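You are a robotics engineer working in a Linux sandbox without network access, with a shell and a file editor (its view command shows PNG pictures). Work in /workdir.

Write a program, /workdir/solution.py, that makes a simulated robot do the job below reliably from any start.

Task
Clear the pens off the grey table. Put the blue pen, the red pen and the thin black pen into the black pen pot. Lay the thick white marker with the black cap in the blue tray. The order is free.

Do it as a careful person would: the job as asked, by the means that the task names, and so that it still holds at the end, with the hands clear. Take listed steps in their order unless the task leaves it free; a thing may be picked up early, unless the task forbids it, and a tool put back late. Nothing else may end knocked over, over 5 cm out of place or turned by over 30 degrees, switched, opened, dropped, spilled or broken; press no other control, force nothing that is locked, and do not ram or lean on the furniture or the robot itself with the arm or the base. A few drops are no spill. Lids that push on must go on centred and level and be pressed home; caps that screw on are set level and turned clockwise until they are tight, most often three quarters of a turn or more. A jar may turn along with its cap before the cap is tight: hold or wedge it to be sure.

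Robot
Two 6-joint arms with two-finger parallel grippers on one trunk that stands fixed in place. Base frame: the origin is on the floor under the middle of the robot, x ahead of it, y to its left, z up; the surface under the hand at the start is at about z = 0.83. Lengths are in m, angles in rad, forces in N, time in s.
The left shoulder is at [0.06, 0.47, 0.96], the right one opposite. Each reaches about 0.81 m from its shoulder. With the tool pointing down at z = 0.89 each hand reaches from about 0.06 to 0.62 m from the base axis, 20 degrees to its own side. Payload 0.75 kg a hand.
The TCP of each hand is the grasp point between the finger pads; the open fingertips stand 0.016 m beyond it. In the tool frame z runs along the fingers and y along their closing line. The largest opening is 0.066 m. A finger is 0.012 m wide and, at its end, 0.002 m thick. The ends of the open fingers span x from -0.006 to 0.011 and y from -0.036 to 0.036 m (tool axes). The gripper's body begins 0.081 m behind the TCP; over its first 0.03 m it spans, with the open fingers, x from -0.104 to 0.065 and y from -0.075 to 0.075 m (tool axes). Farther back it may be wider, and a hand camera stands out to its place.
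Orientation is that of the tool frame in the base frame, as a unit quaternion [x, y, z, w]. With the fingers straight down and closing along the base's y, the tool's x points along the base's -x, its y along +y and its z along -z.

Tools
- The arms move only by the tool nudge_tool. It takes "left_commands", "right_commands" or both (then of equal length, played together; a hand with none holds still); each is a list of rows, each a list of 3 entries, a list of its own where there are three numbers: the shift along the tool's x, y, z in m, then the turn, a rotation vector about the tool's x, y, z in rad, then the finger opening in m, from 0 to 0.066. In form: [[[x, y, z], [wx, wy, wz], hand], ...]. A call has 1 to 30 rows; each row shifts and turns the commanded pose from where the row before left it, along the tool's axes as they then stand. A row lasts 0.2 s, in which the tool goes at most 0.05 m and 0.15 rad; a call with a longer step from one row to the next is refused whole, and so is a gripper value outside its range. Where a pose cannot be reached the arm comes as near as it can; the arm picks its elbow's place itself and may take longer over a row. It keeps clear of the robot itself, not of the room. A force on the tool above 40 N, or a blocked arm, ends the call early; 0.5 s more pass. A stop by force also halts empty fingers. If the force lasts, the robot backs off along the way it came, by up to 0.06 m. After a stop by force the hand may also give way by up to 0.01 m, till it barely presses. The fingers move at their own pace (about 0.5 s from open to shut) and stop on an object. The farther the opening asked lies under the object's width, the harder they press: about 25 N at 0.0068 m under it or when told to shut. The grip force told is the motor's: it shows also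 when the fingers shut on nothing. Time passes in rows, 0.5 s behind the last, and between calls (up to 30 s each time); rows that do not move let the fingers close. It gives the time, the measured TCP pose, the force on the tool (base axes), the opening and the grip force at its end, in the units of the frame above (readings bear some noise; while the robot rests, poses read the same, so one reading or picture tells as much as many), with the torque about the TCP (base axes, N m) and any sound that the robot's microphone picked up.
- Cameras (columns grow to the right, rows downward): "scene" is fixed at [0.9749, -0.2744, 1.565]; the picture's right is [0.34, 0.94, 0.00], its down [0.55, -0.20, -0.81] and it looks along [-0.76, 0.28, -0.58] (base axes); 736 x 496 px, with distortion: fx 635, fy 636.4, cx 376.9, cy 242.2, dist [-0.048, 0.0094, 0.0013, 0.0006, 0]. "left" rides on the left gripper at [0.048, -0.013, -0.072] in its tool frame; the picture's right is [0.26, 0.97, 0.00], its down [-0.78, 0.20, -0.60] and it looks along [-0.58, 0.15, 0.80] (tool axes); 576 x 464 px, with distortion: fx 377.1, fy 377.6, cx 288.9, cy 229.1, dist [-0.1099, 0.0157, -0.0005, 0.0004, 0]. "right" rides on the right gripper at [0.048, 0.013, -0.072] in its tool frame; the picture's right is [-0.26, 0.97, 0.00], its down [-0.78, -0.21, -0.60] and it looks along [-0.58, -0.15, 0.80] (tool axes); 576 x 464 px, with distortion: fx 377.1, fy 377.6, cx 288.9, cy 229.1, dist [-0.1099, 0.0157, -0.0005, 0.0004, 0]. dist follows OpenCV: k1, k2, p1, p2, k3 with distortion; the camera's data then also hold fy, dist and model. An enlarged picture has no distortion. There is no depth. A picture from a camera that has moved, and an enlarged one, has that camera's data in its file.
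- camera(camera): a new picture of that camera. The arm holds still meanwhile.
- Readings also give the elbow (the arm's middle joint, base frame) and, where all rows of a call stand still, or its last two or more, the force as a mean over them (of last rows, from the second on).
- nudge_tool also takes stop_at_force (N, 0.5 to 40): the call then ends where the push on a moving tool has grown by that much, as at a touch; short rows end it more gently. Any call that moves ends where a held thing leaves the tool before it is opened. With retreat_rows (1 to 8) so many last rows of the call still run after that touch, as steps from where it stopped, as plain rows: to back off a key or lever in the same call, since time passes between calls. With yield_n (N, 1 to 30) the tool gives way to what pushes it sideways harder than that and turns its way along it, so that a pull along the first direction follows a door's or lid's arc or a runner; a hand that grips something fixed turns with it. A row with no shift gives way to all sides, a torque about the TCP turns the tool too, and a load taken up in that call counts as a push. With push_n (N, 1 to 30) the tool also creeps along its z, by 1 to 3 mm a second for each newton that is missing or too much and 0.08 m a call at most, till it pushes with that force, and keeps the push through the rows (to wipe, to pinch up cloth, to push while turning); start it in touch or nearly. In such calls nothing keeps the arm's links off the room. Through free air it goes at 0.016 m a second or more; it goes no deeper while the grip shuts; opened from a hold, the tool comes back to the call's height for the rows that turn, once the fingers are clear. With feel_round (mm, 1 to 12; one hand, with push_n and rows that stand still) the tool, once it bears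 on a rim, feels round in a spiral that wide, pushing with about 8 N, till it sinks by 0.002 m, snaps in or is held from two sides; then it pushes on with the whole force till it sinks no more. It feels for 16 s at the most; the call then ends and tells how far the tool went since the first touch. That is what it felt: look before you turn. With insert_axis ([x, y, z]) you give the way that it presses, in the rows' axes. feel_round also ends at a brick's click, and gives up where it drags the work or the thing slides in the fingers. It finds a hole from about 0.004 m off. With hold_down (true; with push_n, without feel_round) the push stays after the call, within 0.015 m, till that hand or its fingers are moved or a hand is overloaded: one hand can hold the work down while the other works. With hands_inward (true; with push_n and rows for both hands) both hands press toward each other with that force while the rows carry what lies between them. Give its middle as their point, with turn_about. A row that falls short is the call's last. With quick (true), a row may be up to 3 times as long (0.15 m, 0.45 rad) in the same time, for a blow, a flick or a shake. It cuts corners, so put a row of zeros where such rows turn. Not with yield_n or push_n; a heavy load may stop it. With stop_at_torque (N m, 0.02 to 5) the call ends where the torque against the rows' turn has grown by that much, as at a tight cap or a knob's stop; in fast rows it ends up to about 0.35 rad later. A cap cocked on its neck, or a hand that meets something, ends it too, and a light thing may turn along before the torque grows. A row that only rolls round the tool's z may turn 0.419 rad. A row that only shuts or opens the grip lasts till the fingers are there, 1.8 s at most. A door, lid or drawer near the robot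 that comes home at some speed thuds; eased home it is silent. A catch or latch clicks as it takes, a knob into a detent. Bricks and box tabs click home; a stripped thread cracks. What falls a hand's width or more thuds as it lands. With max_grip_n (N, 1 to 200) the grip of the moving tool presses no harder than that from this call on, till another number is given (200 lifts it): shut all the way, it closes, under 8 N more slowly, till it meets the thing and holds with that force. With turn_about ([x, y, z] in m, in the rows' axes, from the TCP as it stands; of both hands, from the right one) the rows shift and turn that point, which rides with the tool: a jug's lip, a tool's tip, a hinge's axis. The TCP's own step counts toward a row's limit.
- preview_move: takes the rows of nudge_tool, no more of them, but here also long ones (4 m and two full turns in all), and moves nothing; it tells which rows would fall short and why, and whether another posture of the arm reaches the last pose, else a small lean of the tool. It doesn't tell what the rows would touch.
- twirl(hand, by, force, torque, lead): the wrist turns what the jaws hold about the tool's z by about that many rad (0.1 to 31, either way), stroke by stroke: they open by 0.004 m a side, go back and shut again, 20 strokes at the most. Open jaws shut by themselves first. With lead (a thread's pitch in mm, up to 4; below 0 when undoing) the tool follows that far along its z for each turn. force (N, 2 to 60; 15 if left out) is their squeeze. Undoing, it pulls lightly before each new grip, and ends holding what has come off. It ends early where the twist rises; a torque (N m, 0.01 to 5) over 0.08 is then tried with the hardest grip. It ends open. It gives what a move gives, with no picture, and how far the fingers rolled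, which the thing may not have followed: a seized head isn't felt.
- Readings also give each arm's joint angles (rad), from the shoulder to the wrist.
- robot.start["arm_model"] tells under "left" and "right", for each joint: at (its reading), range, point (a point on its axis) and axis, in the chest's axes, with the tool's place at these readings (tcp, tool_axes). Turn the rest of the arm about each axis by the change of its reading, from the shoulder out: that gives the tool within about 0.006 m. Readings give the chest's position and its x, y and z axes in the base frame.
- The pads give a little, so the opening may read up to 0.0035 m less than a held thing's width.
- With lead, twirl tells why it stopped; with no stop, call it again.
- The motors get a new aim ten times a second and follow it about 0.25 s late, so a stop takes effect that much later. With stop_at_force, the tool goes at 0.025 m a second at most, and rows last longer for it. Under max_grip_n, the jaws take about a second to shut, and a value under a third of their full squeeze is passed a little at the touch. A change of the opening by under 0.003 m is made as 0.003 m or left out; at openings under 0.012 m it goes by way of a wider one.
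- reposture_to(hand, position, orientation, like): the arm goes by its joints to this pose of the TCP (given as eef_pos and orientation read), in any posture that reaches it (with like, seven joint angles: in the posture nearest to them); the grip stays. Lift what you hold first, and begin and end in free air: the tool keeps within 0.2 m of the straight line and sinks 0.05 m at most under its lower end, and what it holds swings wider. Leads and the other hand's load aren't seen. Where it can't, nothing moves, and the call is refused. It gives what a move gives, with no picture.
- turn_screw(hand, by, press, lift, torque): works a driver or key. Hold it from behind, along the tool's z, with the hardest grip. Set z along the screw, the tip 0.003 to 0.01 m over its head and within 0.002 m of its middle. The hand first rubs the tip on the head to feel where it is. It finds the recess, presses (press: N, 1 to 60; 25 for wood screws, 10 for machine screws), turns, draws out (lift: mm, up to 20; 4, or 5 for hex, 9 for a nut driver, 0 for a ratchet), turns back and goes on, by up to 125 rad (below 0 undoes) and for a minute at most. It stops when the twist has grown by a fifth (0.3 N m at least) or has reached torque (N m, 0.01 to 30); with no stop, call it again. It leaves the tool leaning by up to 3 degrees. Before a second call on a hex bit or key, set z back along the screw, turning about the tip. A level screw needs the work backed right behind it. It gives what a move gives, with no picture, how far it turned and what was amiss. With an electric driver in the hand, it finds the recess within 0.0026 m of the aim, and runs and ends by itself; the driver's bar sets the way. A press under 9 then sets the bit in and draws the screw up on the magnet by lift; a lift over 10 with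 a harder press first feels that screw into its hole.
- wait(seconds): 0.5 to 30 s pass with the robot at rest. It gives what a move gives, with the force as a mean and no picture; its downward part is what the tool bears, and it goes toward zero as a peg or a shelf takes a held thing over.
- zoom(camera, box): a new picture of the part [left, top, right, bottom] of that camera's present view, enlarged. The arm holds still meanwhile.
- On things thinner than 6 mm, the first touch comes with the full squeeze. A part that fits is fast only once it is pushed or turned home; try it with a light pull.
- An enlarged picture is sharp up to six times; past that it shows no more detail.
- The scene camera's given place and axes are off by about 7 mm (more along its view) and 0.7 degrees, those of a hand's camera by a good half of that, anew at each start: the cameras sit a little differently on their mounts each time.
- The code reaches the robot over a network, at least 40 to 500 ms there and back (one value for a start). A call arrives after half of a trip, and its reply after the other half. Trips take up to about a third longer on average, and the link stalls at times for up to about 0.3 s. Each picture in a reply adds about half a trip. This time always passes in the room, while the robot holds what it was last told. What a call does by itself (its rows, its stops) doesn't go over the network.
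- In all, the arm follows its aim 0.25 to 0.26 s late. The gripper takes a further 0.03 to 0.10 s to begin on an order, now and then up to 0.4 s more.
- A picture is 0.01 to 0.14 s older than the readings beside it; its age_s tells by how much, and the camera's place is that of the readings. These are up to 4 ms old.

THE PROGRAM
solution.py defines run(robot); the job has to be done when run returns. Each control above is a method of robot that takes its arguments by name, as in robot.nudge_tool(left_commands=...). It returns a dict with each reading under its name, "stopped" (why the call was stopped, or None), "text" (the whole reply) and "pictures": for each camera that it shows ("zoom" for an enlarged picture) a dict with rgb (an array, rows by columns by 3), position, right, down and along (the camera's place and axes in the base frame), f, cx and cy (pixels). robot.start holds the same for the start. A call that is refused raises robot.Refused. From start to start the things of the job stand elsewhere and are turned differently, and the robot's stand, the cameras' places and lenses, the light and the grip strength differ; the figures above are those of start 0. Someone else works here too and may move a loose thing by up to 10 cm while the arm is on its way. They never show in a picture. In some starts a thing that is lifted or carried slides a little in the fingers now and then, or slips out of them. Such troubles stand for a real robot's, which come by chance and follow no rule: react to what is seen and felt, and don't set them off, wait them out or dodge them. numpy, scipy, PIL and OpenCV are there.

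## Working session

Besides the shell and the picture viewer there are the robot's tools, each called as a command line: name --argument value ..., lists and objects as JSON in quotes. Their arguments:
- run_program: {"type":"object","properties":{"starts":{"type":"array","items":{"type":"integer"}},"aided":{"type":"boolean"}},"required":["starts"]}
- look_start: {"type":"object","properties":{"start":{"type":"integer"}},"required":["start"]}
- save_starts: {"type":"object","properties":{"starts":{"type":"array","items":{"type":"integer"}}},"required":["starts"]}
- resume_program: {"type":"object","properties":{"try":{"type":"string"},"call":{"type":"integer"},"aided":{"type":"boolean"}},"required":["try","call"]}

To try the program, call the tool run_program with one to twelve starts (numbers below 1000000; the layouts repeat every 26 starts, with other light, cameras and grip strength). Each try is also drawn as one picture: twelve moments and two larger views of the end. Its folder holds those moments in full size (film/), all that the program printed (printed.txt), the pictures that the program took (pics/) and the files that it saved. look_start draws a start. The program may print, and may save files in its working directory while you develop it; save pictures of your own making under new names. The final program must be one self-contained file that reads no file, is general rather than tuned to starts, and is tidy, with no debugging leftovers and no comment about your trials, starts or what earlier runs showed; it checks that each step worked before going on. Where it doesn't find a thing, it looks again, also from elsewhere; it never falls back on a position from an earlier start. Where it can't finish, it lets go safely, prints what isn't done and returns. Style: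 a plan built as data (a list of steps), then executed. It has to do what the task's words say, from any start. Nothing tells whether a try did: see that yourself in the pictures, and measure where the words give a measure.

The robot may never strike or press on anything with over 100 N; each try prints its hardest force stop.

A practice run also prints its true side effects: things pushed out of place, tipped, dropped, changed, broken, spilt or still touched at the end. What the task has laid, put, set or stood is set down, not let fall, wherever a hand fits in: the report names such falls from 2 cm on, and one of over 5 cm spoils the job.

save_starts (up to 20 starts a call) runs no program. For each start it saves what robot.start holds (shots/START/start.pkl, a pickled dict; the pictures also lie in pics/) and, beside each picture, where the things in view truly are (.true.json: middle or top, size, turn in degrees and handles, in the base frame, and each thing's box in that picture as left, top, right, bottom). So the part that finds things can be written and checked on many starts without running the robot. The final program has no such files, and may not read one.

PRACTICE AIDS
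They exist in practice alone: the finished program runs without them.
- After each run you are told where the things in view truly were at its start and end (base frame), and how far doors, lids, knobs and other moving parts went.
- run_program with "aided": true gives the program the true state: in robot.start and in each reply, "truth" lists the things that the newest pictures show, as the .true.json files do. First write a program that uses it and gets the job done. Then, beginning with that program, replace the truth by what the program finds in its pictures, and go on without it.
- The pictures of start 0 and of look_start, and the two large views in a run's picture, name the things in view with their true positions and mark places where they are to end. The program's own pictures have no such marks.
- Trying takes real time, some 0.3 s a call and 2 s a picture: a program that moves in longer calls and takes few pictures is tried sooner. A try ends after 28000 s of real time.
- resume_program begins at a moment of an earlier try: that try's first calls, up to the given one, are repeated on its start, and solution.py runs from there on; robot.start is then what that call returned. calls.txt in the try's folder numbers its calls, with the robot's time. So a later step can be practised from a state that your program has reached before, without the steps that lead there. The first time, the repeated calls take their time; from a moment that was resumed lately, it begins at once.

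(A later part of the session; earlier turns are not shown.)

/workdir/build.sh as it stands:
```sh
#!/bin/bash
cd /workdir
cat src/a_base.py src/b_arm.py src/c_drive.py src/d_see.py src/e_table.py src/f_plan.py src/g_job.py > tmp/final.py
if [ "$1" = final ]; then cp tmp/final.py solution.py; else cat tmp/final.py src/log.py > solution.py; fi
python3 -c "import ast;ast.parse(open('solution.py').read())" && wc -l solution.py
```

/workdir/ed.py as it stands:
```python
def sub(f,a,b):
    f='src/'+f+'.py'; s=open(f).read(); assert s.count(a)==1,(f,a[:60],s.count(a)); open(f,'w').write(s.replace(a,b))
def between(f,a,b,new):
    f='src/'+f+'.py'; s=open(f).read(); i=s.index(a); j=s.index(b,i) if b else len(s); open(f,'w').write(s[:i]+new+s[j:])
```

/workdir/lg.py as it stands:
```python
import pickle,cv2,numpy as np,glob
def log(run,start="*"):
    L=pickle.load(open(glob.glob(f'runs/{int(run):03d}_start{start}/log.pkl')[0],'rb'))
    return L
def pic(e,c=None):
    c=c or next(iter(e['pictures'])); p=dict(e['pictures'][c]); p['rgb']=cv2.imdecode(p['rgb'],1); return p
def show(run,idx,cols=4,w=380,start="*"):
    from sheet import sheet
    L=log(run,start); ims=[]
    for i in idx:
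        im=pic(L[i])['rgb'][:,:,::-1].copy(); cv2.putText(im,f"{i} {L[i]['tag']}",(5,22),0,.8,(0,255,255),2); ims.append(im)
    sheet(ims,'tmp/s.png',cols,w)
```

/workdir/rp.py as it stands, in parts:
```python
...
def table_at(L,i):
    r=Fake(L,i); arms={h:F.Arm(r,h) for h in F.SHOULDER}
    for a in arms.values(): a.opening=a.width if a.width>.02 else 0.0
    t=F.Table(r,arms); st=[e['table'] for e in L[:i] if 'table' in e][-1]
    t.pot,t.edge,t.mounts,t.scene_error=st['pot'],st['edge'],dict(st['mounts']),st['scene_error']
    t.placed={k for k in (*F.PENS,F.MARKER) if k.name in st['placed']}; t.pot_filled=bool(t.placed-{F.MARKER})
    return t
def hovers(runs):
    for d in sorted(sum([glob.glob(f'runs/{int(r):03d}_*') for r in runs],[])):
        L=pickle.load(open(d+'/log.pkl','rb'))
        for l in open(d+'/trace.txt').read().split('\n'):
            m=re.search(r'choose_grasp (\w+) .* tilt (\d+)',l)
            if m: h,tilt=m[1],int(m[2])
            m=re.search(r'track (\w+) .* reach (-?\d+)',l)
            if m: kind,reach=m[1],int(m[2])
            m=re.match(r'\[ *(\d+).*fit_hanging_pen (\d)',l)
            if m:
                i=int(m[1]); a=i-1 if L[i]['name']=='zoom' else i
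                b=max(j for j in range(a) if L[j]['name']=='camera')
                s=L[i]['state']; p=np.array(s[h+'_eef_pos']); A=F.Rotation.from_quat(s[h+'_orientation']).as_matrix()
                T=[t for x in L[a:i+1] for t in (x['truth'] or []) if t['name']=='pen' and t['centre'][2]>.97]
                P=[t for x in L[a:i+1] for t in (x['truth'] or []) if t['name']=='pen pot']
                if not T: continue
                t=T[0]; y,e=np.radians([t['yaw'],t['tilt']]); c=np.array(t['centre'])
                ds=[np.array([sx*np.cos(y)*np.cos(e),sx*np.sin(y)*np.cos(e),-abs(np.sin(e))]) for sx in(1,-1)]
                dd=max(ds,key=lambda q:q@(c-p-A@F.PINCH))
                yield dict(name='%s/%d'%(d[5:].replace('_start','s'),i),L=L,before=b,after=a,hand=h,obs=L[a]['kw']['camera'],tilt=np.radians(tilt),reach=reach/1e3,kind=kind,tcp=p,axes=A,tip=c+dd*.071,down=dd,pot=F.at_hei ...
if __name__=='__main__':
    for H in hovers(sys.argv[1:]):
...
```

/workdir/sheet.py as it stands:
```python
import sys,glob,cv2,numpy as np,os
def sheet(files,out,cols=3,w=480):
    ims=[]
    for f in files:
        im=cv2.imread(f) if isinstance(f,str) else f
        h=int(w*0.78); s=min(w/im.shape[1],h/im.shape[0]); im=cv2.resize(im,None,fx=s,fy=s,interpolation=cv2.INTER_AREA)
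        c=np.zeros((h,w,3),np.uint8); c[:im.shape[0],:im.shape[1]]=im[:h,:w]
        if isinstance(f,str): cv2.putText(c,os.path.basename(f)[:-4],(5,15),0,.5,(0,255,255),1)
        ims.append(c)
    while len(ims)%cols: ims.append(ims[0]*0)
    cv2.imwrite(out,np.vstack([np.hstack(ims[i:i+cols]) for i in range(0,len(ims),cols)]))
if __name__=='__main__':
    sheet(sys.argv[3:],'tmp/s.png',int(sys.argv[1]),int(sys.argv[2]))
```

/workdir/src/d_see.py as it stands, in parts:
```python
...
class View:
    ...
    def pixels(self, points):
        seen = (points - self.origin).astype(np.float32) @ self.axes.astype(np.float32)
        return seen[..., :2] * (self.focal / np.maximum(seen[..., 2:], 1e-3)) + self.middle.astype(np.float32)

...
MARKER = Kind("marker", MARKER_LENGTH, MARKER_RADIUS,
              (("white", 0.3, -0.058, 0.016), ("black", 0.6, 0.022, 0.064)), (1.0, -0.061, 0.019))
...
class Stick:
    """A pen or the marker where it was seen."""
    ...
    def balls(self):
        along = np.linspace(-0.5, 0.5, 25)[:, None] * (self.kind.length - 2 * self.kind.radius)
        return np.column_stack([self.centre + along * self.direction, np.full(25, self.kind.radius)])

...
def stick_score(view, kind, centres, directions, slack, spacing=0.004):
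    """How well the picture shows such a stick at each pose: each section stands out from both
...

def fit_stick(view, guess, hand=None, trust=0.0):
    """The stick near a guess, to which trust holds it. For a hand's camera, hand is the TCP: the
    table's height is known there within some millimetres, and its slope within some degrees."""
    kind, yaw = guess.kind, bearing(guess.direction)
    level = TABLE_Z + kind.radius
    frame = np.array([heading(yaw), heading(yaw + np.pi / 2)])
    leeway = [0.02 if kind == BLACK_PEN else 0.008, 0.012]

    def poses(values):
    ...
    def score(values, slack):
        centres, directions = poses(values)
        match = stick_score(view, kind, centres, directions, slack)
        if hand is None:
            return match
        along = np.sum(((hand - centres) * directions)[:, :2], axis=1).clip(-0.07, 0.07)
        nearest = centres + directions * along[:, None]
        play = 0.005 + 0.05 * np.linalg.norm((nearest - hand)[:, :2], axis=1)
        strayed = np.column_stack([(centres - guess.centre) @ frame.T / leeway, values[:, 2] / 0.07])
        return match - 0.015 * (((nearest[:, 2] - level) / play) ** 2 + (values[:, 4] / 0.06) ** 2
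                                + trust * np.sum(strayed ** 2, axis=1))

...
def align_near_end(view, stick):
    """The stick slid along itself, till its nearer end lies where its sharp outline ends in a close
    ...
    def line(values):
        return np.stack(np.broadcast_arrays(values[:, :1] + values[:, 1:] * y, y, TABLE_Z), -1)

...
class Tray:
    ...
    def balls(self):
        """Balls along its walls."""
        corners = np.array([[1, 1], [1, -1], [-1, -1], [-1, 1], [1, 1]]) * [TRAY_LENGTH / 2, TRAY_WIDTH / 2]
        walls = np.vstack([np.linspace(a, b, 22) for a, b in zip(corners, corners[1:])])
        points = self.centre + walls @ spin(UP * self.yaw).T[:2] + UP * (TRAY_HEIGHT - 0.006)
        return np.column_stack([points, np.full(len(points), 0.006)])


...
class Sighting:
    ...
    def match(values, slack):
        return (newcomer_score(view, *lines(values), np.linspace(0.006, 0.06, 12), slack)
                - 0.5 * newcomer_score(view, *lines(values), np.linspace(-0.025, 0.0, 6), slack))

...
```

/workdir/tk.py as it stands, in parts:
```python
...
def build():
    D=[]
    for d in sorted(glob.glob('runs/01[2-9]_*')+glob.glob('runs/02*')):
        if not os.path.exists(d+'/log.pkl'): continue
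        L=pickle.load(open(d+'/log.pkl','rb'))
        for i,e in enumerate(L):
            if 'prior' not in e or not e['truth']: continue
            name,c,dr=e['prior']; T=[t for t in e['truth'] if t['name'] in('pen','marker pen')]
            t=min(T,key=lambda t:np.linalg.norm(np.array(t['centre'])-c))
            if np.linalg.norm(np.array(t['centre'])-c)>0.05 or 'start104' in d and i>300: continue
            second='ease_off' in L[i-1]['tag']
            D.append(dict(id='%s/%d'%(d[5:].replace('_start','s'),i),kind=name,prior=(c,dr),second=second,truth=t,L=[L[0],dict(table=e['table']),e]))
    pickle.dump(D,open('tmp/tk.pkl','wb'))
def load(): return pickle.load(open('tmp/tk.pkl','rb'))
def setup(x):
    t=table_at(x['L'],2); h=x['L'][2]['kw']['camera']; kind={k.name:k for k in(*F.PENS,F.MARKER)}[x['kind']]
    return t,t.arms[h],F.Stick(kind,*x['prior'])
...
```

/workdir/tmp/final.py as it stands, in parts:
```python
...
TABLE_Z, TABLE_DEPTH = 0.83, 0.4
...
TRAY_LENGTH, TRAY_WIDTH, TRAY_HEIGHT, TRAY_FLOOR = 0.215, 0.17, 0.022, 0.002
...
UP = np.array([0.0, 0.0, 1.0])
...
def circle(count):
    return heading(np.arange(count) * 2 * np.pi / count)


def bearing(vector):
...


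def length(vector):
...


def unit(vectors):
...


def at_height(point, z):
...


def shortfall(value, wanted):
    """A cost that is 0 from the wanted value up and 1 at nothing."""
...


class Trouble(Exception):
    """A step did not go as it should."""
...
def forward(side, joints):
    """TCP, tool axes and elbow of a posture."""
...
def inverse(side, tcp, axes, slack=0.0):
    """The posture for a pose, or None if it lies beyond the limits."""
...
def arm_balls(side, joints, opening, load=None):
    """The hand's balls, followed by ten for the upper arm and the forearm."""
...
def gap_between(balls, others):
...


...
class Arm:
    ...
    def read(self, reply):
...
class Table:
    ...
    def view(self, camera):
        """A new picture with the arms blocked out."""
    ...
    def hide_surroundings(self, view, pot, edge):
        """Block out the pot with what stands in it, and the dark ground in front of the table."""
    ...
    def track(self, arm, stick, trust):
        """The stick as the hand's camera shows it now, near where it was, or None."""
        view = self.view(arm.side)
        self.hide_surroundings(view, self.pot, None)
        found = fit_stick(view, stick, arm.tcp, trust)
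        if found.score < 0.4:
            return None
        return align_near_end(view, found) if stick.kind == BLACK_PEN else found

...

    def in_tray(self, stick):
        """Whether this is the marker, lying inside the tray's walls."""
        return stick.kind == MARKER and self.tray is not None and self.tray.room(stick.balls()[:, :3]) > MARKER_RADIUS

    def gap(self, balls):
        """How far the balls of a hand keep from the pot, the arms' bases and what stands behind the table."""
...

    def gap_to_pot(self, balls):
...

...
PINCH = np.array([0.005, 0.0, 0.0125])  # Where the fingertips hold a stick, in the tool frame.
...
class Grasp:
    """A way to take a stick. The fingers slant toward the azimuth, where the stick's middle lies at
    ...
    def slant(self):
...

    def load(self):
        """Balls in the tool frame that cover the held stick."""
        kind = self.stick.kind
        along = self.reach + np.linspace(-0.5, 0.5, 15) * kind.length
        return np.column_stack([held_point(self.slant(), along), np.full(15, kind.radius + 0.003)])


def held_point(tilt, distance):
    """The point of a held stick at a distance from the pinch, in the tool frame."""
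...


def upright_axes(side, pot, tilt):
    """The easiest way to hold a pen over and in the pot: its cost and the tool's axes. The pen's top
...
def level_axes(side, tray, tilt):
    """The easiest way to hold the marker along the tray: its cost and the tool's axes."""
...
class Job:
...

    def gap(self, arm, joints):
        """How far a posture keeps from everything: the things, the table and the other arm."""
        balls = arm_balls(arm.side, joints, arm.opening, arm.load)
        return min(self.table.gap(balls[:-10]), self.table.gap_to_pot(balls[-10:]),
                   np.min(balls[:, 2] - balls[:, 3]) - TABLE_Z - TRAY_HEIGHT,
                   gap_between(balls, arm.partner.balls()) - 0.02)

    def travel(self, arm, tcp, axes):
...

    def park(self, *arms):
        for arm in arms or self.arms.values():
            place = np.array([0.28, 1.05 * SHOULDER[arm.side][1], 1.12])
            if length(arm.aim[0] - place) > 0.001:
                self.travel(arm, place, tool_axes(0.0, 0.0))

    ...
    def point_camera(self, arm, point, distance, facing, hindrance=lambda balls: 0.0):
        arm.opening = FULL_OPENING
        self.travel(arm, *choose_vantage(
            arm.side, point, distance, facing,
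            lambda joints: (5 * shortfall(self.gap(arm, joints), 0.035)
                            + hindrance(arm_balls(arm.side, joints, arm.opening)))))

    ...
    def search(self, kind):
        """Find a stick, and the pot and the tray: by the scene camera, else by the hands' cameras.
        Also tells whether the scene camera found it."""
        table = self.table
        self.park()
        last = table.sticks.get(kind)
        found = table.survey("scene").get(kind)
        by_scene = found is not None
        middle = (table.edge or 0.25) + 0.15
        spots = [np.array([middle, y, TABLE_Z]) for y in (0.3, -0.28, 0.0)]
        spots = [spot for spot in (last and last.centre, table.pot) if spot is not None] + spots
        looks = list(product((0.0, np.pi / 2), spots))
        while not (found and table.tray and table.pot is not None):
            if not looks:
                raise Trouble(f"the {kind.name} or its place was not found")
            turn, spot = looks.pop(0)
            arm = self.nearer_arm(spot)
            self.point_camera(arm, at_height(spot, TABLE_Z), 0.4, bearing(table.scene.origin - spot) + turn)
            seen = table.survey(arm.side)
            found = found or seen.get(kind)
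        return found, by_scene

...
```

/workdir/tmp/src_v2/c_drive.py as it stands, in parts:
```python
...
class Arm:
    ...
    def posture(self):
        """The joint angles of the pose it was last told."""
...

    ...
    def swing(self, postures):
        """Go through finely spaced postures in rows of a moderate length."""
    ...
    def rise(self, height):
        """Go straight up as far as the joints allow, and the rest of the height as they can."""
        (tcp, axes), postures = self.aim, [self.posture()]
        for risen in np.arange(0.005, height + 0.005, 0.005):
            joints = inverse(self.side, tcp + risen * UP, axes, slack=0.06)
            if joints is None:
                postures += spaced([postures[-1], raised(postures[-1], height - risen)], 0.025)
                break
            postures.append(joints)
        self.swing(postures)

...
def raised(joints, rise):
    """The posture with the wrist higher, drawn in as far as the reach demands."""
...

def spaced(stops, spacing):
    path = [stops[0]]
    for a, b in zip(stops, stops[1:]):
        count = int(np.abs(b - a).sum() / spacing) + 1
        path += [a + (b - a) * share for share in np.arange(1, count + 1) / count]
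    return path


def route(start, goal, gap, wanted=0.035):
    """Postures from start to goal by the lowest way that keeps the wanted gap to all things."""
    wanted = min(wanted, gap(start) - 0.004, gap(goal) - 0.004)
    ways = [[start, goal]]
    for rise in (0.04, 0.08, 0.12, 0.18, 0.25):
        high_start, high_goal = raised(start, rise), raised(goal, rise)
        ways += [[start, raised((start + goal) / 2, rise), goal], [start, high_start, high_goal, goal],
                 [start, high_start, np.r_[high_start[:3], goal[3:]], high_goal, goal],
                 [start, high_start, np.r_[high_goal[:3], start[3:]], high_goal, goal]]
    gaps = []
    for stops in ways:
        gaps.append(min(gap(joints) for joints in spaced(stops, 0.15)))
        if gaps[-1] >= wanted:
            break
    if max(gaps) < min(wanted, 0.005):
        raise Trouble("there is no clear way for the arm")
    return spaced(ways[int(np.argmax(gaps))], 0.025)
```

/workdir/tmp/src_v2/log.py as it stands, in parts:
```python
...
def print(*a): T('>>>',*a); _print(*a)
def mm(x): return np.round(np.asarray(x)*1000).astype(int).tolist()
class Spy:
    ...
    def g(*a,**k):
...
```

```bash
cd /workdir; sed -n 52,68p runs/019_start109/trace.txt | cut -c1-170; python3 - <<'E'
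from lg import *
from sheet import sheet
ims=[]
for r,s,idx in((19,109,(171,174,187,200)),(14,31,(34,44,214,225)),(14,33,(106,116))):
    L=log(r,s)
    for i in idx:
        if not L[i]['pictures']: continue
        im=pic(L[i])['rgb'][:,:,::-1].copy(); im=(255*(im/255.)**0.6).astype(np.uint8); cv2.putText(im,f"{s} {i}",(5,22),0,.8,(0,255,255),2); ims.append(im)
sheet(ims,'tmp/s.png',4,400)
E
```

```text
[169 288.3] survey left | blac [322, 155, 832] 176 0.46 | pot [427, 124, 823] tray [345, -362] edge 248
[169 288.3] choose_grasp left az 356 tilt 35 roll 0 reach 43 open 40
[171 293.5] survey left | blac [314, 151, 834] 175 0.83 | pot [452, 109, 838] tray [345, -362] edge 248
[171 293.5] choose_grasp left az 355 tilt 35 roll 0 reach 43 open 40
[174 299.5] track LOST
[174 299.5] >>> Could not put the black pen into the pen pot: the black pen is no longer in front of the fingers.
[177 305.8] survey scene | mark [335, -360, 839] 23 0.81 | pot [424, 124, 821] tray [344, -362] edge 248
[177 305.8] lies_about mark [335, -360, 839] 23 0.81 False
[178 305.8] survey scene | mark [335, -360, 839] 23 0.81 | pot [425, 124, 821] tray [344, -362] edge 248
[180 317.9] survey left |  | pot [425, 124, 821] tray [344, -362] edge 248
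[182 322.5] survey left | blac [321, 163, 830] 177 0.87 | pot [464, 123, 834] tray [344, -362] edge 248
[182 322.5] choose_grasp left az 357 tilt 25 roll 0 reach 43 open 40
[184 327.2] survey left | blac [312, 150, 835] 174 0.87 | pot [449, 108, 838] tray [344, -362] edge 254
[184 327.2] choose_grasp left az 354 tilt 25 roll 0 reach 43 open 40
[187 332.8] track blac [303, 144, 839] 174 0.82 moved [-9, -7, 5] reach 44 aside -4 below 33
[192 339.3] feel_down dz 3.3 lag 8.8 F [-2.4, -2.5, 14.5]
[200 347.2] track blac [303, 142, 839] 174 0.82 moved [0, -2, 0] reach 45 aside -7 below 6
```

View /workdir/tmp/s.png

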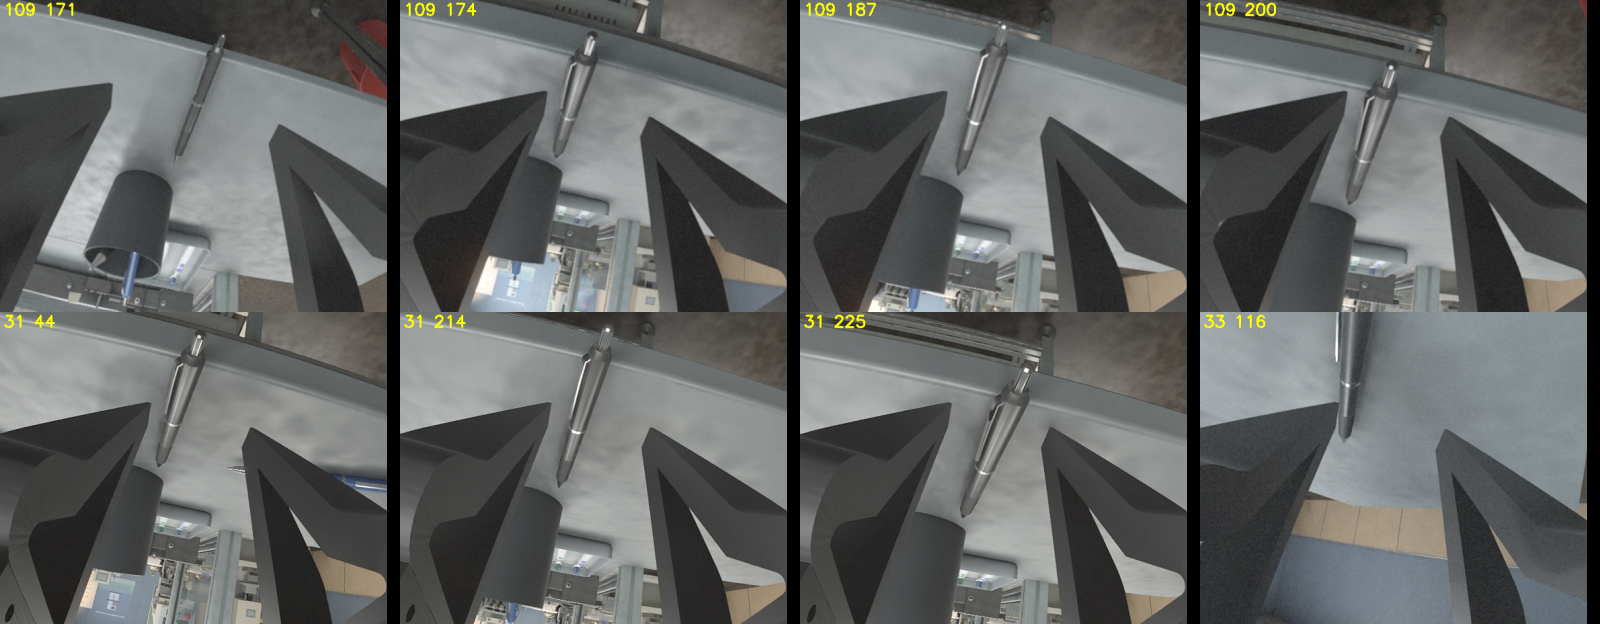

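```bash
cd /workdir; cat > t1.py <<'E'
from tk import *
from sheet import sheet
ims=[]
for x in load():
    if x['id'] not in('019s109/174','019s109/187','019s109/200','014s31/44','014s31/225','014s31/214'): continue
    t,arm,s=setup(x); v=t.view(arm.side); t.hide_surroundings(v,t.pot,None)
    for trust in(0,1,4):
      for flip in(1,-1):
        r=F.fit_stick(v,F.Stick(s.kind,s.centre,s.direction*flip),arm.tcp,trust); print(x['id'],trust,flip,mm(r.centre),'%.0f'%np.degrees(F.bearing(r.direction)),'%.2f'%r.score,'%.2f'%F.stick_score(v,r.kind,r.centre[None],r.direction[None],0)[0],mm(F.align_near_end(v,r).centre))
    im=np.nan_to_num(np.exp(v.colour)-10); im=(255*(im.clip(0,255)/255)**.6).astype(np.uint8)[:,:,::-1].copy(); im[np.isnan(v.maps['black']),0]=200
    for p in v.pixels(s.balls()[:,:3]).astype(int): cv2.circle(im,tuple(p),2,(0,0,255),-1)
    ims.append(im)
sheet(ims,'tmp/s.png',3,500)
E
python3 t1.py
```

```text
014s31/44 0 1 [326, 134, 839] -2 0.41 0.41 [325, 134, 839]
014s31/44 0 -1 [325, 134, 839] 178 0.44 0.44 [325, 134, 839]
014s31/44 1 1 [331, 133, 838] -2 0.36 0.41 [325, 134, 838]
014s31/44 1 -1 [303, 139, 842] 173 0.78 0.84 [309, 139, 843]
014s31/44 4 1 [330, 145, 835] -6 0.36 0.38 [322, 146, 836]
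014s31/44 4 -1 [322, 146, 836] 174 0.37 0.38 [314, 146, 836]
014s31/214 0 1 [307, 142, 842] -7 0.82 0.84 [310, 142, 842]
014s31/214 0 -1 [302, 143, 840] 174 0.83 0.85 [311, 142, 840]
014s31/214 1 1 [309, 142, 841] -7 0.81 0.85 [311, 142, 841]
014s31/214 1 -1 [304, 143, 838] 174 0.81 0.84 [312, 142, 838]
014s31/214 4 1 [308, 142, 841] -6 0.78 0.85 [310, 142, 842]
014s31/214 4 -1 [304, 143, 838] 174 0.77 0.86 [312, 142, 838]
014s31/225 0 1 [323, 135, 833] -6 0.49 0.50 [315, 136, 833]
014s31/225 0 -1 [329, 136, 833] 178 0.49 0.50 [325, 136, 833]
014s31/225 1 1 [322, 136, 831] -5 0.48 0.50 [314, 136, 831]
014s31/225 1 -1 [326, 136, 835] 178 0.45 0.50 [324, 136, 835]
014s31/225 4 1 [308, 137, 837] -7 0.41 0.42 [304, 137, 837]
014s31/225 4 -1 [317, 136, 832] 174 0.47 0.51 [309, 136, 832]
019s109/174 0 1 [323, 133, 838] -180 0.36 0.36 [325, 133, 838]
019s109/174 0 -1 [311, 146, 833] -5 0.42 0.42 [309, 146, 833]
019s109/174 1 1 [299, 146, 840] 174 0.45 0.48 [305, 146, 840]
019s109/174 1 -1 [309, 146, 836] -6 0.42 0.43 [307, 146, 836]
019s109/174 4 1 [307, 146, 835] 174 0.41 0.48 [311, 145, 836]
019s109/174 4 -1 [310, 146, 835] -6 0.40 0.42 [308, 146, 835]
019s109/187 0 1 [301, 144, 840] 174 0.84 0.87 [309, 143, 841]
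019s109/187 0 -1 [309, 143, 840] -6 0.84 0.86 [310, 143, 840]
019s109/187 1 1 [303, 144, 840] 174 0.84 0.87 [311, 143, 840]
019s109/187 1 -1 [306, 143, 843] -6 0.83 0.86 [307, 143, 843]
019s109/187 4 1 [302, 144, 840] 174 0.81 0.87 [310, 143, 841]
019s109/187 4 -1 [308, 143, 841] -6 0.82 0.86 [309, 143, 841]
019s109/200 0 1 [324, 136, 836] 178 0.44 0.44 [320, 136, 836]
019s109/200 0 -1 [309, 135, 832] -6 0.38 0.38 [312, 135, 831]
019s109/200 1 1 [321, 137, 836] 178 0.41 0.44 [322, 137, 836]
019s109/200 1 -1 [307, 141, 840] -7 0.80 0.81 [299, 142, 840]
019s109/200 4 1 [302, 142, 840] 174 0.82 0.84 [296, 142, 839]
019s109/200 4 -1 [304, 141, 842] -7 0.79 0.82 [296, 142, 841]
```

View /workdir/tmp/s.png

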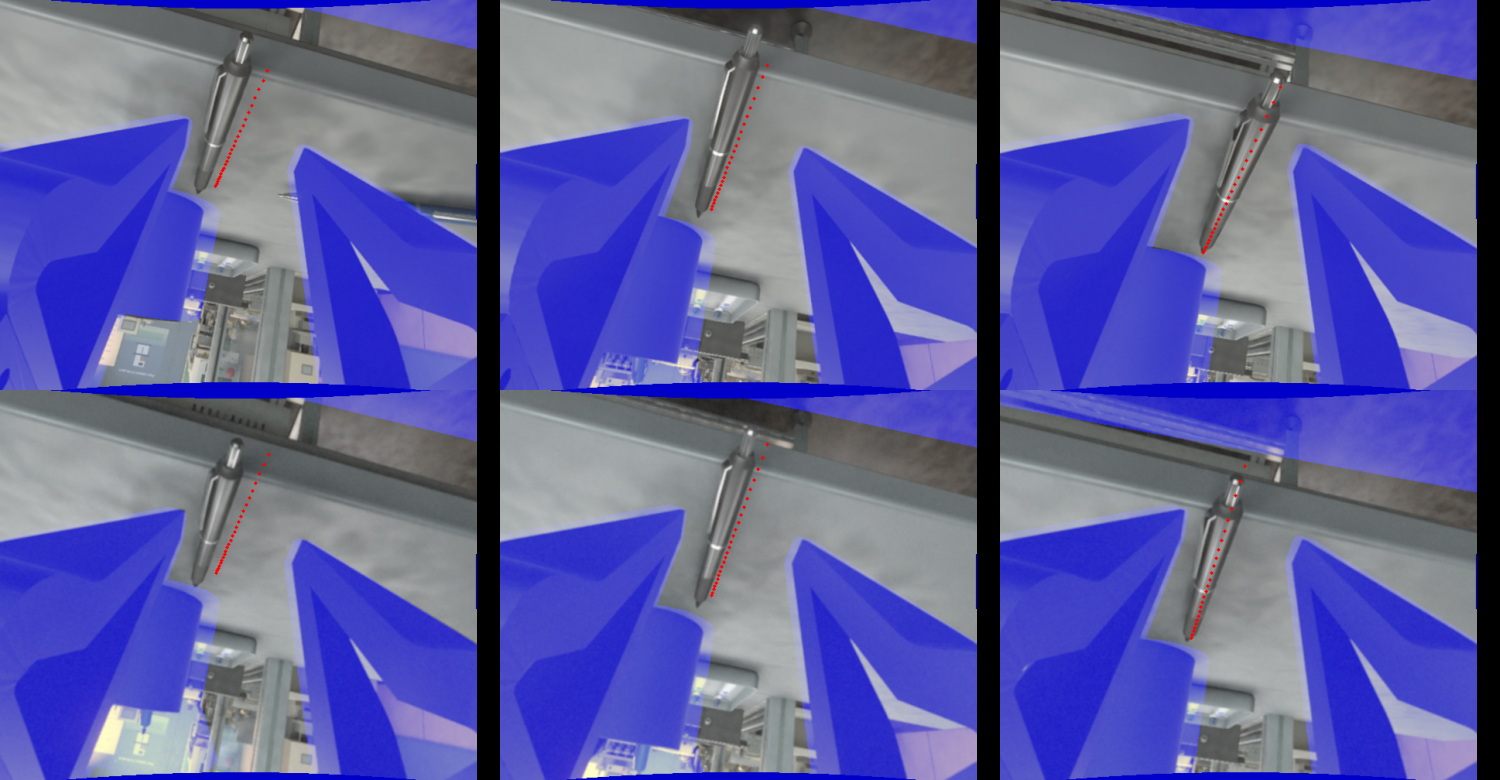

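```bash
cd /workdir; python3 - <<'E'
from ed import *
sub('d_see','def fit_stick(view, guess, hand=None, trust=0.0):','def fit_stick(view, guess, hand=None, trust=0.0, blur=1.0):')
sub('d_see','''        match = stick_score(view, kind, centres, directions, slack)
        if hand''','''        match = stick_score(view, kind, centres, directions, slack * blur)
        if hand''')
sub('e_table','''        found = fit_stick(view, stick, arm.tcp, trust)
''','''        found = max((fit_stick(view, stick, arm.tcp, trust, blur) for blur in (1.0, 0.5, 0.2)),
                    key=lambda fit: fit.score)
''')
E
./build.sh; time python3 tk.py
```

```text
1528 solution.py
012s23/9 lost
014s33/116 lost
('black pen', False) 48 along mean -1.2 sd 6.0 min -17 max 11 aside sd 7.3 same dir 0.67 score min 0.56 mean 0.80
('black pen', True) 45 along mean -2.0 sd 5.1 min -14 max 6 aside sd 7.3 same dir 0.67 score min 0.51 mean 0.78
('blue pen', False) 45 along mean 2.4 sd 5.1 min -5 max 20 aside sd 6.4 same dir 1.00 score min 0.50 mean 0.75
('blue pen', True) 44 along mean 1.9 sd 4.4 min -4 max 13 aside sd 5.9 same dir 1.00 score min 0.50 mean 0.73
('marker', False) 45 along mean -0.5 sd 4.8 min -9 max 12 aside sd 4.1 same dir 1.00 score min 0.55 mean 0.68
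('marker', True) 46 along mean 0.5 sd 4.0 min -6 max 12 aside sd 3.5 same dir 1.00 score min 0.55 mean 0.69
('red pen', False) 47 along mean 1.2 sd 5.9 min -10 max 15 aside sd 7.9 same dir 1.00 score min 0.56 mean 0.82
('red pen', True) 46 along mean 1.3 sd 5.3 min -8 max 14 aside sd 7.9 same dir 1.00 score min 0.63 mean 0.79
real	1m57.459s
user	1m58.726s
sys	0m1.237s
```

```bash
cd /workdir; cat > cr.py <<'E'
"""carries from the logs, re-planned offline"""
from rp import *
import os,time
def build():
    D=[]
    for d in sorted(glob.glob('runs/01[3-9]_*')+glob.glob('runs/02*')):
        L=pickle.load(open(d+'/log.pkl','rb'))
        for l in open(d+'/trace.txt').read().split('\n'):
            m=re.search(r'choose_grasp (\w+) az (-?\d+) tilt (\d+)',l)
            if m: h,az,tilt=m[1],int(m[2]),int(m[3])
            m=re.search(r'track (\w+) .* reach (-?\d+)',l)
            if m: kind,reach=m[1],int(m[2])
            m=re.match(r'\[ *(\d+).*set_fingers 0 -> (\S+)',l)
            if m and float(m[2])>6 and not('start104' in d and int(m[1])>100):
                i=int(m[1])+1
                D.append(dict(id='%s/%d'%(d[5:].replace('_start','s'),i),h=h,az=az,tilt=tilt,kind=kind,reach=reach,L=[L[0],dict(table=[e['table'] for e in L[:i] if 'table' in e][-1]),dict(state=L[i]['state'])]))
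    pickle.dump(D,open('tmp/cr.pkl','wb'))
class Dry(F.Job):
    def __init__(s,x):
        s.table=t=table_at(x['L'],2); s.arms=t.arms; l,r=s.arms.values(); l.partner,r.partner=r,l
        st=x['L'][1]['table']; t.tray=F.Tray(*st['tray']); kind={k.name[:4].strip():k for k in(*F.PENS,F.MARKER)}[x['kind']]
        s.arm=a=s.arms[x['h']]; s.held=g=F.Grasp(F.Stick(kind,np.zeros(3),F.UP),x['h'],0,np.radians(x['tilt']),0,x['reach']/1e3,.04); a.load=g.load(); a.swing=lambda p:setattr(s,'way',p)
        if kind==F.MARKER:
            _,ax=F.level_axes(a.side,t.tray,g.tilt); s.goal=t.tray.centre+F.UP*(.011+.15)-ax@F.held_point(g.tilt,g.reach),ax
        else:
            _,ax=F.upright_axes(a.side,t.pot,g.tilt); s.goal=F.at_height(t.pot,.83+F.PEN_HIGH)-ax@F.held_point(g.tilt,g.reach+.071),ax
if __name__=='__main__':
    if 'build' in sys.argv: build()
    R=[]; im=np.full((1300,700,3),255,np.uint8); tm=[]
    for x in pickle.load(open('tmp/cr.pkl','rb')):
        j=Dry(x); t0=time.time()
        try: j.travel(j.arm,*j.goal)
        except F.Trouble as e: print(x['id'],e); continue
        tm.append(time.time()-t0)
        P=np.array([(lambda f:f[0]+f[1]@F.held_point(j.held.tilt,j.held.reach))(F.forward(x['h'],q)) for q in j.way]); e=P[:,0]-j.table.edge; h=P[:,2]-.83
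        ds=np.linalg.norm(np.diff(P,axis=0),axis=1); off=1/(1+np.exp(e/(.006+.11*h)))
        gp=min(j.table.gap_to_pot(F.arm_balls(x['h'],q,0,j.arm.load)) for q in j.way[::3])
        R.append((x['kind']=='mark',(off[1:]*ds).sum()/ds.sum(),(e-min(e[0],e[-1])).min(),ds.sum(),h.max(),np.abs(j.way[-1]-j.way[0]).max(),gp))
        if x['kind']!='mark': cv2.polylines(im,[np.column_stack([200+e*1200,600-h*1200]).astype(np.int32)],False,(200,0,0)); cv2.polylines(im,[np.column_stack([200+e*1200,1000-P[:,1]*700]).astype(np.int32)],False,(0,0,200))
        if R[-1][1]>.25: print(x['id'],x['h'],x['az'],x['tilt'],np.round(R[-1],2),mm(e[[0,-1]]))
    R=np.array(R); cv2.line(im,(200,0),(200,1300),(0,0,0)); cv2.line(im,(0,600),(700,600),(0,0,0)); cv2.imwrite('tmp/s.png',cv2.resize(im,None,fx=.7,fy=.7,interpolation=3))
    for k in(0,1):
        r=R[R[:,0]==k]; print('marker' if k else 'pens',len(r),'P(off) %.3f'%r[:,1].mean(),'outward excursions',np.percentile(r[:,2],[0,5,25,50]).round(3),'length %.2f'%r[:,3].mean(),'top',np.percentile(r[:,4],[50,90,100]).round(2),'turn',np.percentile(r[:,5],[50,90,100]).round(1),'pot gap min %.3f'%r[:,6].min())
    print('time',np.mean(tm),np.max(tm))
E
python3 cr.py build
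```

```text
013s0/119 left 276 35 [ 0.    0.33 -0.29  1.15  0.39  1.53  0.07] [279, 128]
013s10/88 left -147 35 [ 0.    0.36 -0.21  0.88  0.41  1.1   0.03] [81, 105]
013s10/151 left 252 35 [ 0.    0.34 -0.25  0.97  0.36  1.18  0.04] [185, 98]
013s25/121 right 102 35 [ 0.    0.51 -0.28  1.1   0.4   1.48  0.04] [173, 49]
013s25/179 left 280 35 [ 0.    0.41 -0.21  1.07  0.46  1.29  0.08] [137, 38]
014s26/135 left 276 35 [ 0.    0.44 -0.29  1.14  0.39  1.53  0.07] [210, 73]
014s28/68 left -173 35 [ 0.    0.29 -0.23  0.85  0.37  1.13  0.04] [176, 122]
014s30/61 right 88 35 [ 0.    0.26 -0.23  1.03  0.42  1.49  0.05] [224, 141]
014s32/241 left -83 35 [ 0.    0.37 -0.13  1.    0.49  1.47  0.05] [24, 86]
014s33/74 left -76 35 [ 0.    0.31 -0.23  1.05  0.4   1.45  0.11] [224, 103]
014s36/136 left -147 35 [ 0.    0.38 -0.22  0.88  0.41  1.1   0.03] [76, 101]
014s36/156 left 252 35 [ 0.    0.34 -0.24  0.98  0.36  1.17  0.05] [180, 97]
014s36/216 left -129 35 [ 0.    0.33 -0.25  0.96  0.41  1.13  0.02] [166, 108]
014s37/64 left -93 35 [ 0.    0.43 -0.26  1.08  0.44  1.44  0.07] [124, 76]
014s37/211 right 87 35 [ 0.    0.33 -0.2   0.9   0.42  1.17  0.07] [221, 80]
018s1047/29 left -76 35 [ 0.    0.31 -0.23  1.05  0.4   1.46  0.11] [227, 104]
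018s26/101 left 276 35 [ 0.    0.43 -0.28  1.14  0.39  1.54  0.08] [215, 77]
018s27/205 left -80 35 [ 0.    0.5  -0.29  1.16  0.41  1.56  0.08] [178, 52]
019s105/54 left 282 35 [ 0.    0.46 -0.29  1.19  0.41  1.57  0.11] [202, 62]
019s105/180 right 133 35 [ 0.    0.5  -0.29  1.03  0.39  1.27  0.05] [170, 55]
019s106/64 left -173 35 [ 0.    0.32 -0.24  0.86  0.38  1.13  0.04] [167, 113]
019s108/60 right 89 35 [ 0.    0.25 -0.23  1.04  0.43  1.49  0.05] [230, 144]
019s111/65 left -77 35 [ 0.    0.31 -0.23  1.05  0.4   1.46  0.11] [225, 106]
019s114/115 left -147 35 [ 0.    0.47 -0.23  0.75  0.34  1.1   0.03] [82, 100]
019s114/135 left 252 35 [ 0.    0.36 -0.25  0.96  0.35  1.17  0.04] [180, 93]
019s115/64 left -93 35 [ 0.    0.33 -0.25  1.07  0.44  1.44  0.08] [166, 113]
pens 104 P(off) 0.112 outward excursions [-0.289 -0.284 -0.193  0.   ] length 0.58 top [0.32 0.43 0.53] turn [1.7 3.9 5.2] pot gap min 0.010
marker 38 P(off) 0.008 outward excursions [0. 0. 0. 0.] length 0.28 top [0.16 0.17 0.21] turn [1.  2.1 3.9] pot gap min 0.001
time 0.06319171442112452 0.5085694789886475
```

View /workdir/tmp/s.png

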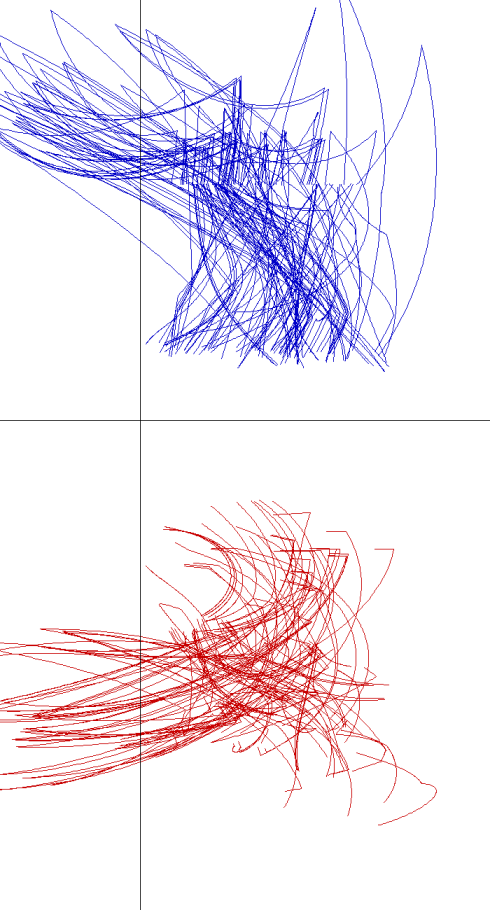

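```bash
cd /workdir; python3 - <<'E'
from ed import *
s=open('src/c_drive.py').read(); i=s.index('def route(')
s=s[:i]+'''def joint_ways(start, goal):
    """Ways between two postures that are straight for the joints, from the lowest to the highest."""
    yield spaced([start, goal])
    for rise in (0.04, 0.08, 0.12, 0.18, 0.25):
        high_start, high_goal = raised(start, rise), raised(goal, rise)
        for stops in ([raised((start + goal) / 2, rise)], [high_start, high_goal],
                      [high_start, np.r_[high_start[:3], goal[3:]], high_goal],
                      [high_start, np.r_[high_goal[:3], start[3:]], high_goal]):
            yield spaced([start, *stops, goal])


def bowed_ways(side, start, goal, point, safe_x):
    """Ways on which a point that rides with the hand goes in a bow, upward and toward a safe x."""
    first, last = (tcp + axes @ point for tcp, axes, _ in (forward(side, start), forward(side, goal)))
    shares = np.linspace(0, 1, int(np.abs(goal - start).sum() / 0.06 + length(last - first) / 0.01) + 8)
    for timing in (shares, shares ** 2, 1 - (1 - shares) ** 2):
        turns = [forward(side, start + (goal - start) * share)[1] for share in timing]
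        for ahead, inward, lift in product((0.5, 0.0), (0.0, 1.3), (0.0, 0.06, 0.13, 0.2)):
            bend = at_height(first + (last - first) * ahead, (first[2] + last[2]) / 2 + lift)
            bend[0] += inward * (safe_x - bend[0])
            places = np.column_stack([(1 - shares) ** 2, 2 * shares * (1 - shares), shares ** 2]) @ [first, bend, last]
            way = [inverse(side, place - axes @ point, axes, slack=0.12) for place, axes in zip(places, turns)]
            if all(joints is not None for joints in way):
                yield spaced(way)


def route(ways, gaps, wanted=0.035):
    """The best of the ways, which come as (cost, postures) with the cheapest first. It should keep
    each of the wanted gaps, or as much of it as its ends have."""
    best, lowest = None, np.inf
    for cost, way in ways:
        if cost >= lowest:
            break
        kept = np.array([gaps(joints) for joints in way[::6] + way[-1:]])
        at_ends, least = kept[[0, -1]].min(0) - 0.004, kept.min(0)
        cost += np.sum(((np.minimum(at_ends, wanted) - least).clip(0) / 0.0025) ** 2)
        if cost < lowest and (least >= np.minimum(at_ends, 0.005)).all():
            best, lowest = way, cost
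    if best is None:
        raise Trouble("there is no clear way for the arm")
    return best
'''
s=s.replace('def spaced(stops, spacing):','def spaced(stops, spacing=0.025):').replace("raised(postures[-1], height - risen)], 0.025)","raised(postures[-1], height - risen)])")
open('src/c_drive.py','w').write(s)
between('g_job','    def gap(self, arm, joints):','    def park(self','''    def gaps(self, arm, joints):
        """How far a posture keeps from the fixtures, the pot, the table with its low things and the other
        arm; and how far a held pen would keep from the pot, had it swung down between the fingers."""
        balls = arm_balls(arm.side, joints, arm.opening, arm.load)
        swung = balls
        if arm.load is not None and self.held.stick.kind != MARKER:
            swung = self.held.swung_down(*forward(arm.side, joints)[:2])
        return np.array([self.table.gap(balls[:-10]), self.table.gap_to_pot(balls),
                         np.min(balls[:, 2] - balls[:, 3]) - TABLE_Z - TRAY_HEIGHT,
                         gap_between(balls, arm.partner.balls()) - 0.02, self.table.gap_to_pot(swung) + 0.015])

    def travel(self, arm, tcp, axes):
        """Go to a pose by a clear way. What is held is carried low and over the table, in case it slips."""
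        start, goal = arm.posture(), inverse(arm.side, tcp, axes, slack=0.1)
        if goal is None:
            raise Trouble(f"the {arm.side} arm can't reach there")
        ways = ((0.0, way) for way in joint_ways(start, goal))
        if arm.load is not None:
            middle, safe_x = self.held.middle(), self.table.middle_x()

            def risk(way):
                places = np.array([at + turn @ middle for at, turn, _ in (forward(arm.side, joints) for joints in way)])
                exposure = (1 + (places[1:, 2] - TABLE_Z) / 0.1) * (1 + ((places[1:, 0] - safe_x) / 0.08) ** 2)
                return exposure @ np.linalg.norm(np.diff(places, axis=0), axis=1)

            ways = sorted(((risk(way[::6] + way[-1:]), way) for way in (
                *joint_ways(start, goal), *bowed_ways(arm.side, start, goal, middle, safe_x))), key=lambda way: way[0])
        arm.swing(route(ways, lambda joints: self.gaps(arm, joints)))

''')
sub('g_job','shortfall(self.gap(arm, joints), 0.035)','shortfall(self.gaps(arm, joints).min(), 0.035)')
sub('g_job','''        middle = (table.edge or 0.25) + 0.15
        spots = [np.array([middle, y, TABLE_Z])''','''        spots = [np.array([table.middle_x(), y, TABLE_Z])''')
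sub('e_table','''    def in_tray(self''','''    def middle_x(self):
        """The middle of the table's free strip."""
        return (self.edge or 0.25) + 0.15

    def in_tray(self''')
sub('f_plan','''    def load(self):''','''    def middle(self):
        """The held stick's middle in the tool frame."""
        return held_point(self.slant(), self.reach)

    def swung_down(self, tcp, axes):
        """Balls that cover the held stick if it has swung half or all of the way to hanging."""
        along = np.linspace(0, self.reach + self.stick.kind.length / 2, 8)[:, None]
        halfway = unit(axes @ (held_point(self.slant(), 1.0) - PINCH) - UP)
        return np.column_stack([tcp + axes @ PINCH + np.vstack([along * halfway, -along * UP]), np.full(16, 0.008)])

    def load(self):''')
E
grep -n "def between" -A6 ed.py; ./build.sh; python3 cr.py
```

```text
3:def between(f,a,b,new):
4-    f='src/'+f+'.py'; s=open(f).read(); i=s.index(a); j=s.index(b,i) if b else len(s); open(f,'w').write(s[:i]+new+s[j:])
1580 solution.py
pens 104 P(off) 0.016 outward excursions [-0.066 -0.023  0.     0.   ] length 0.31 top [0.28 0.28 0.28] turn [1.7 3.9 5.2] pot gap min 0.024
marker 38 P(off) 0.007 outward excursions [0. 0. 0. 0.] length 0.27 top [0.16 0.16 0.23] turn [1.  2.1 3.9] pot gap min 0.004
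time 0.7163476624958952 1.9652564525604248
```

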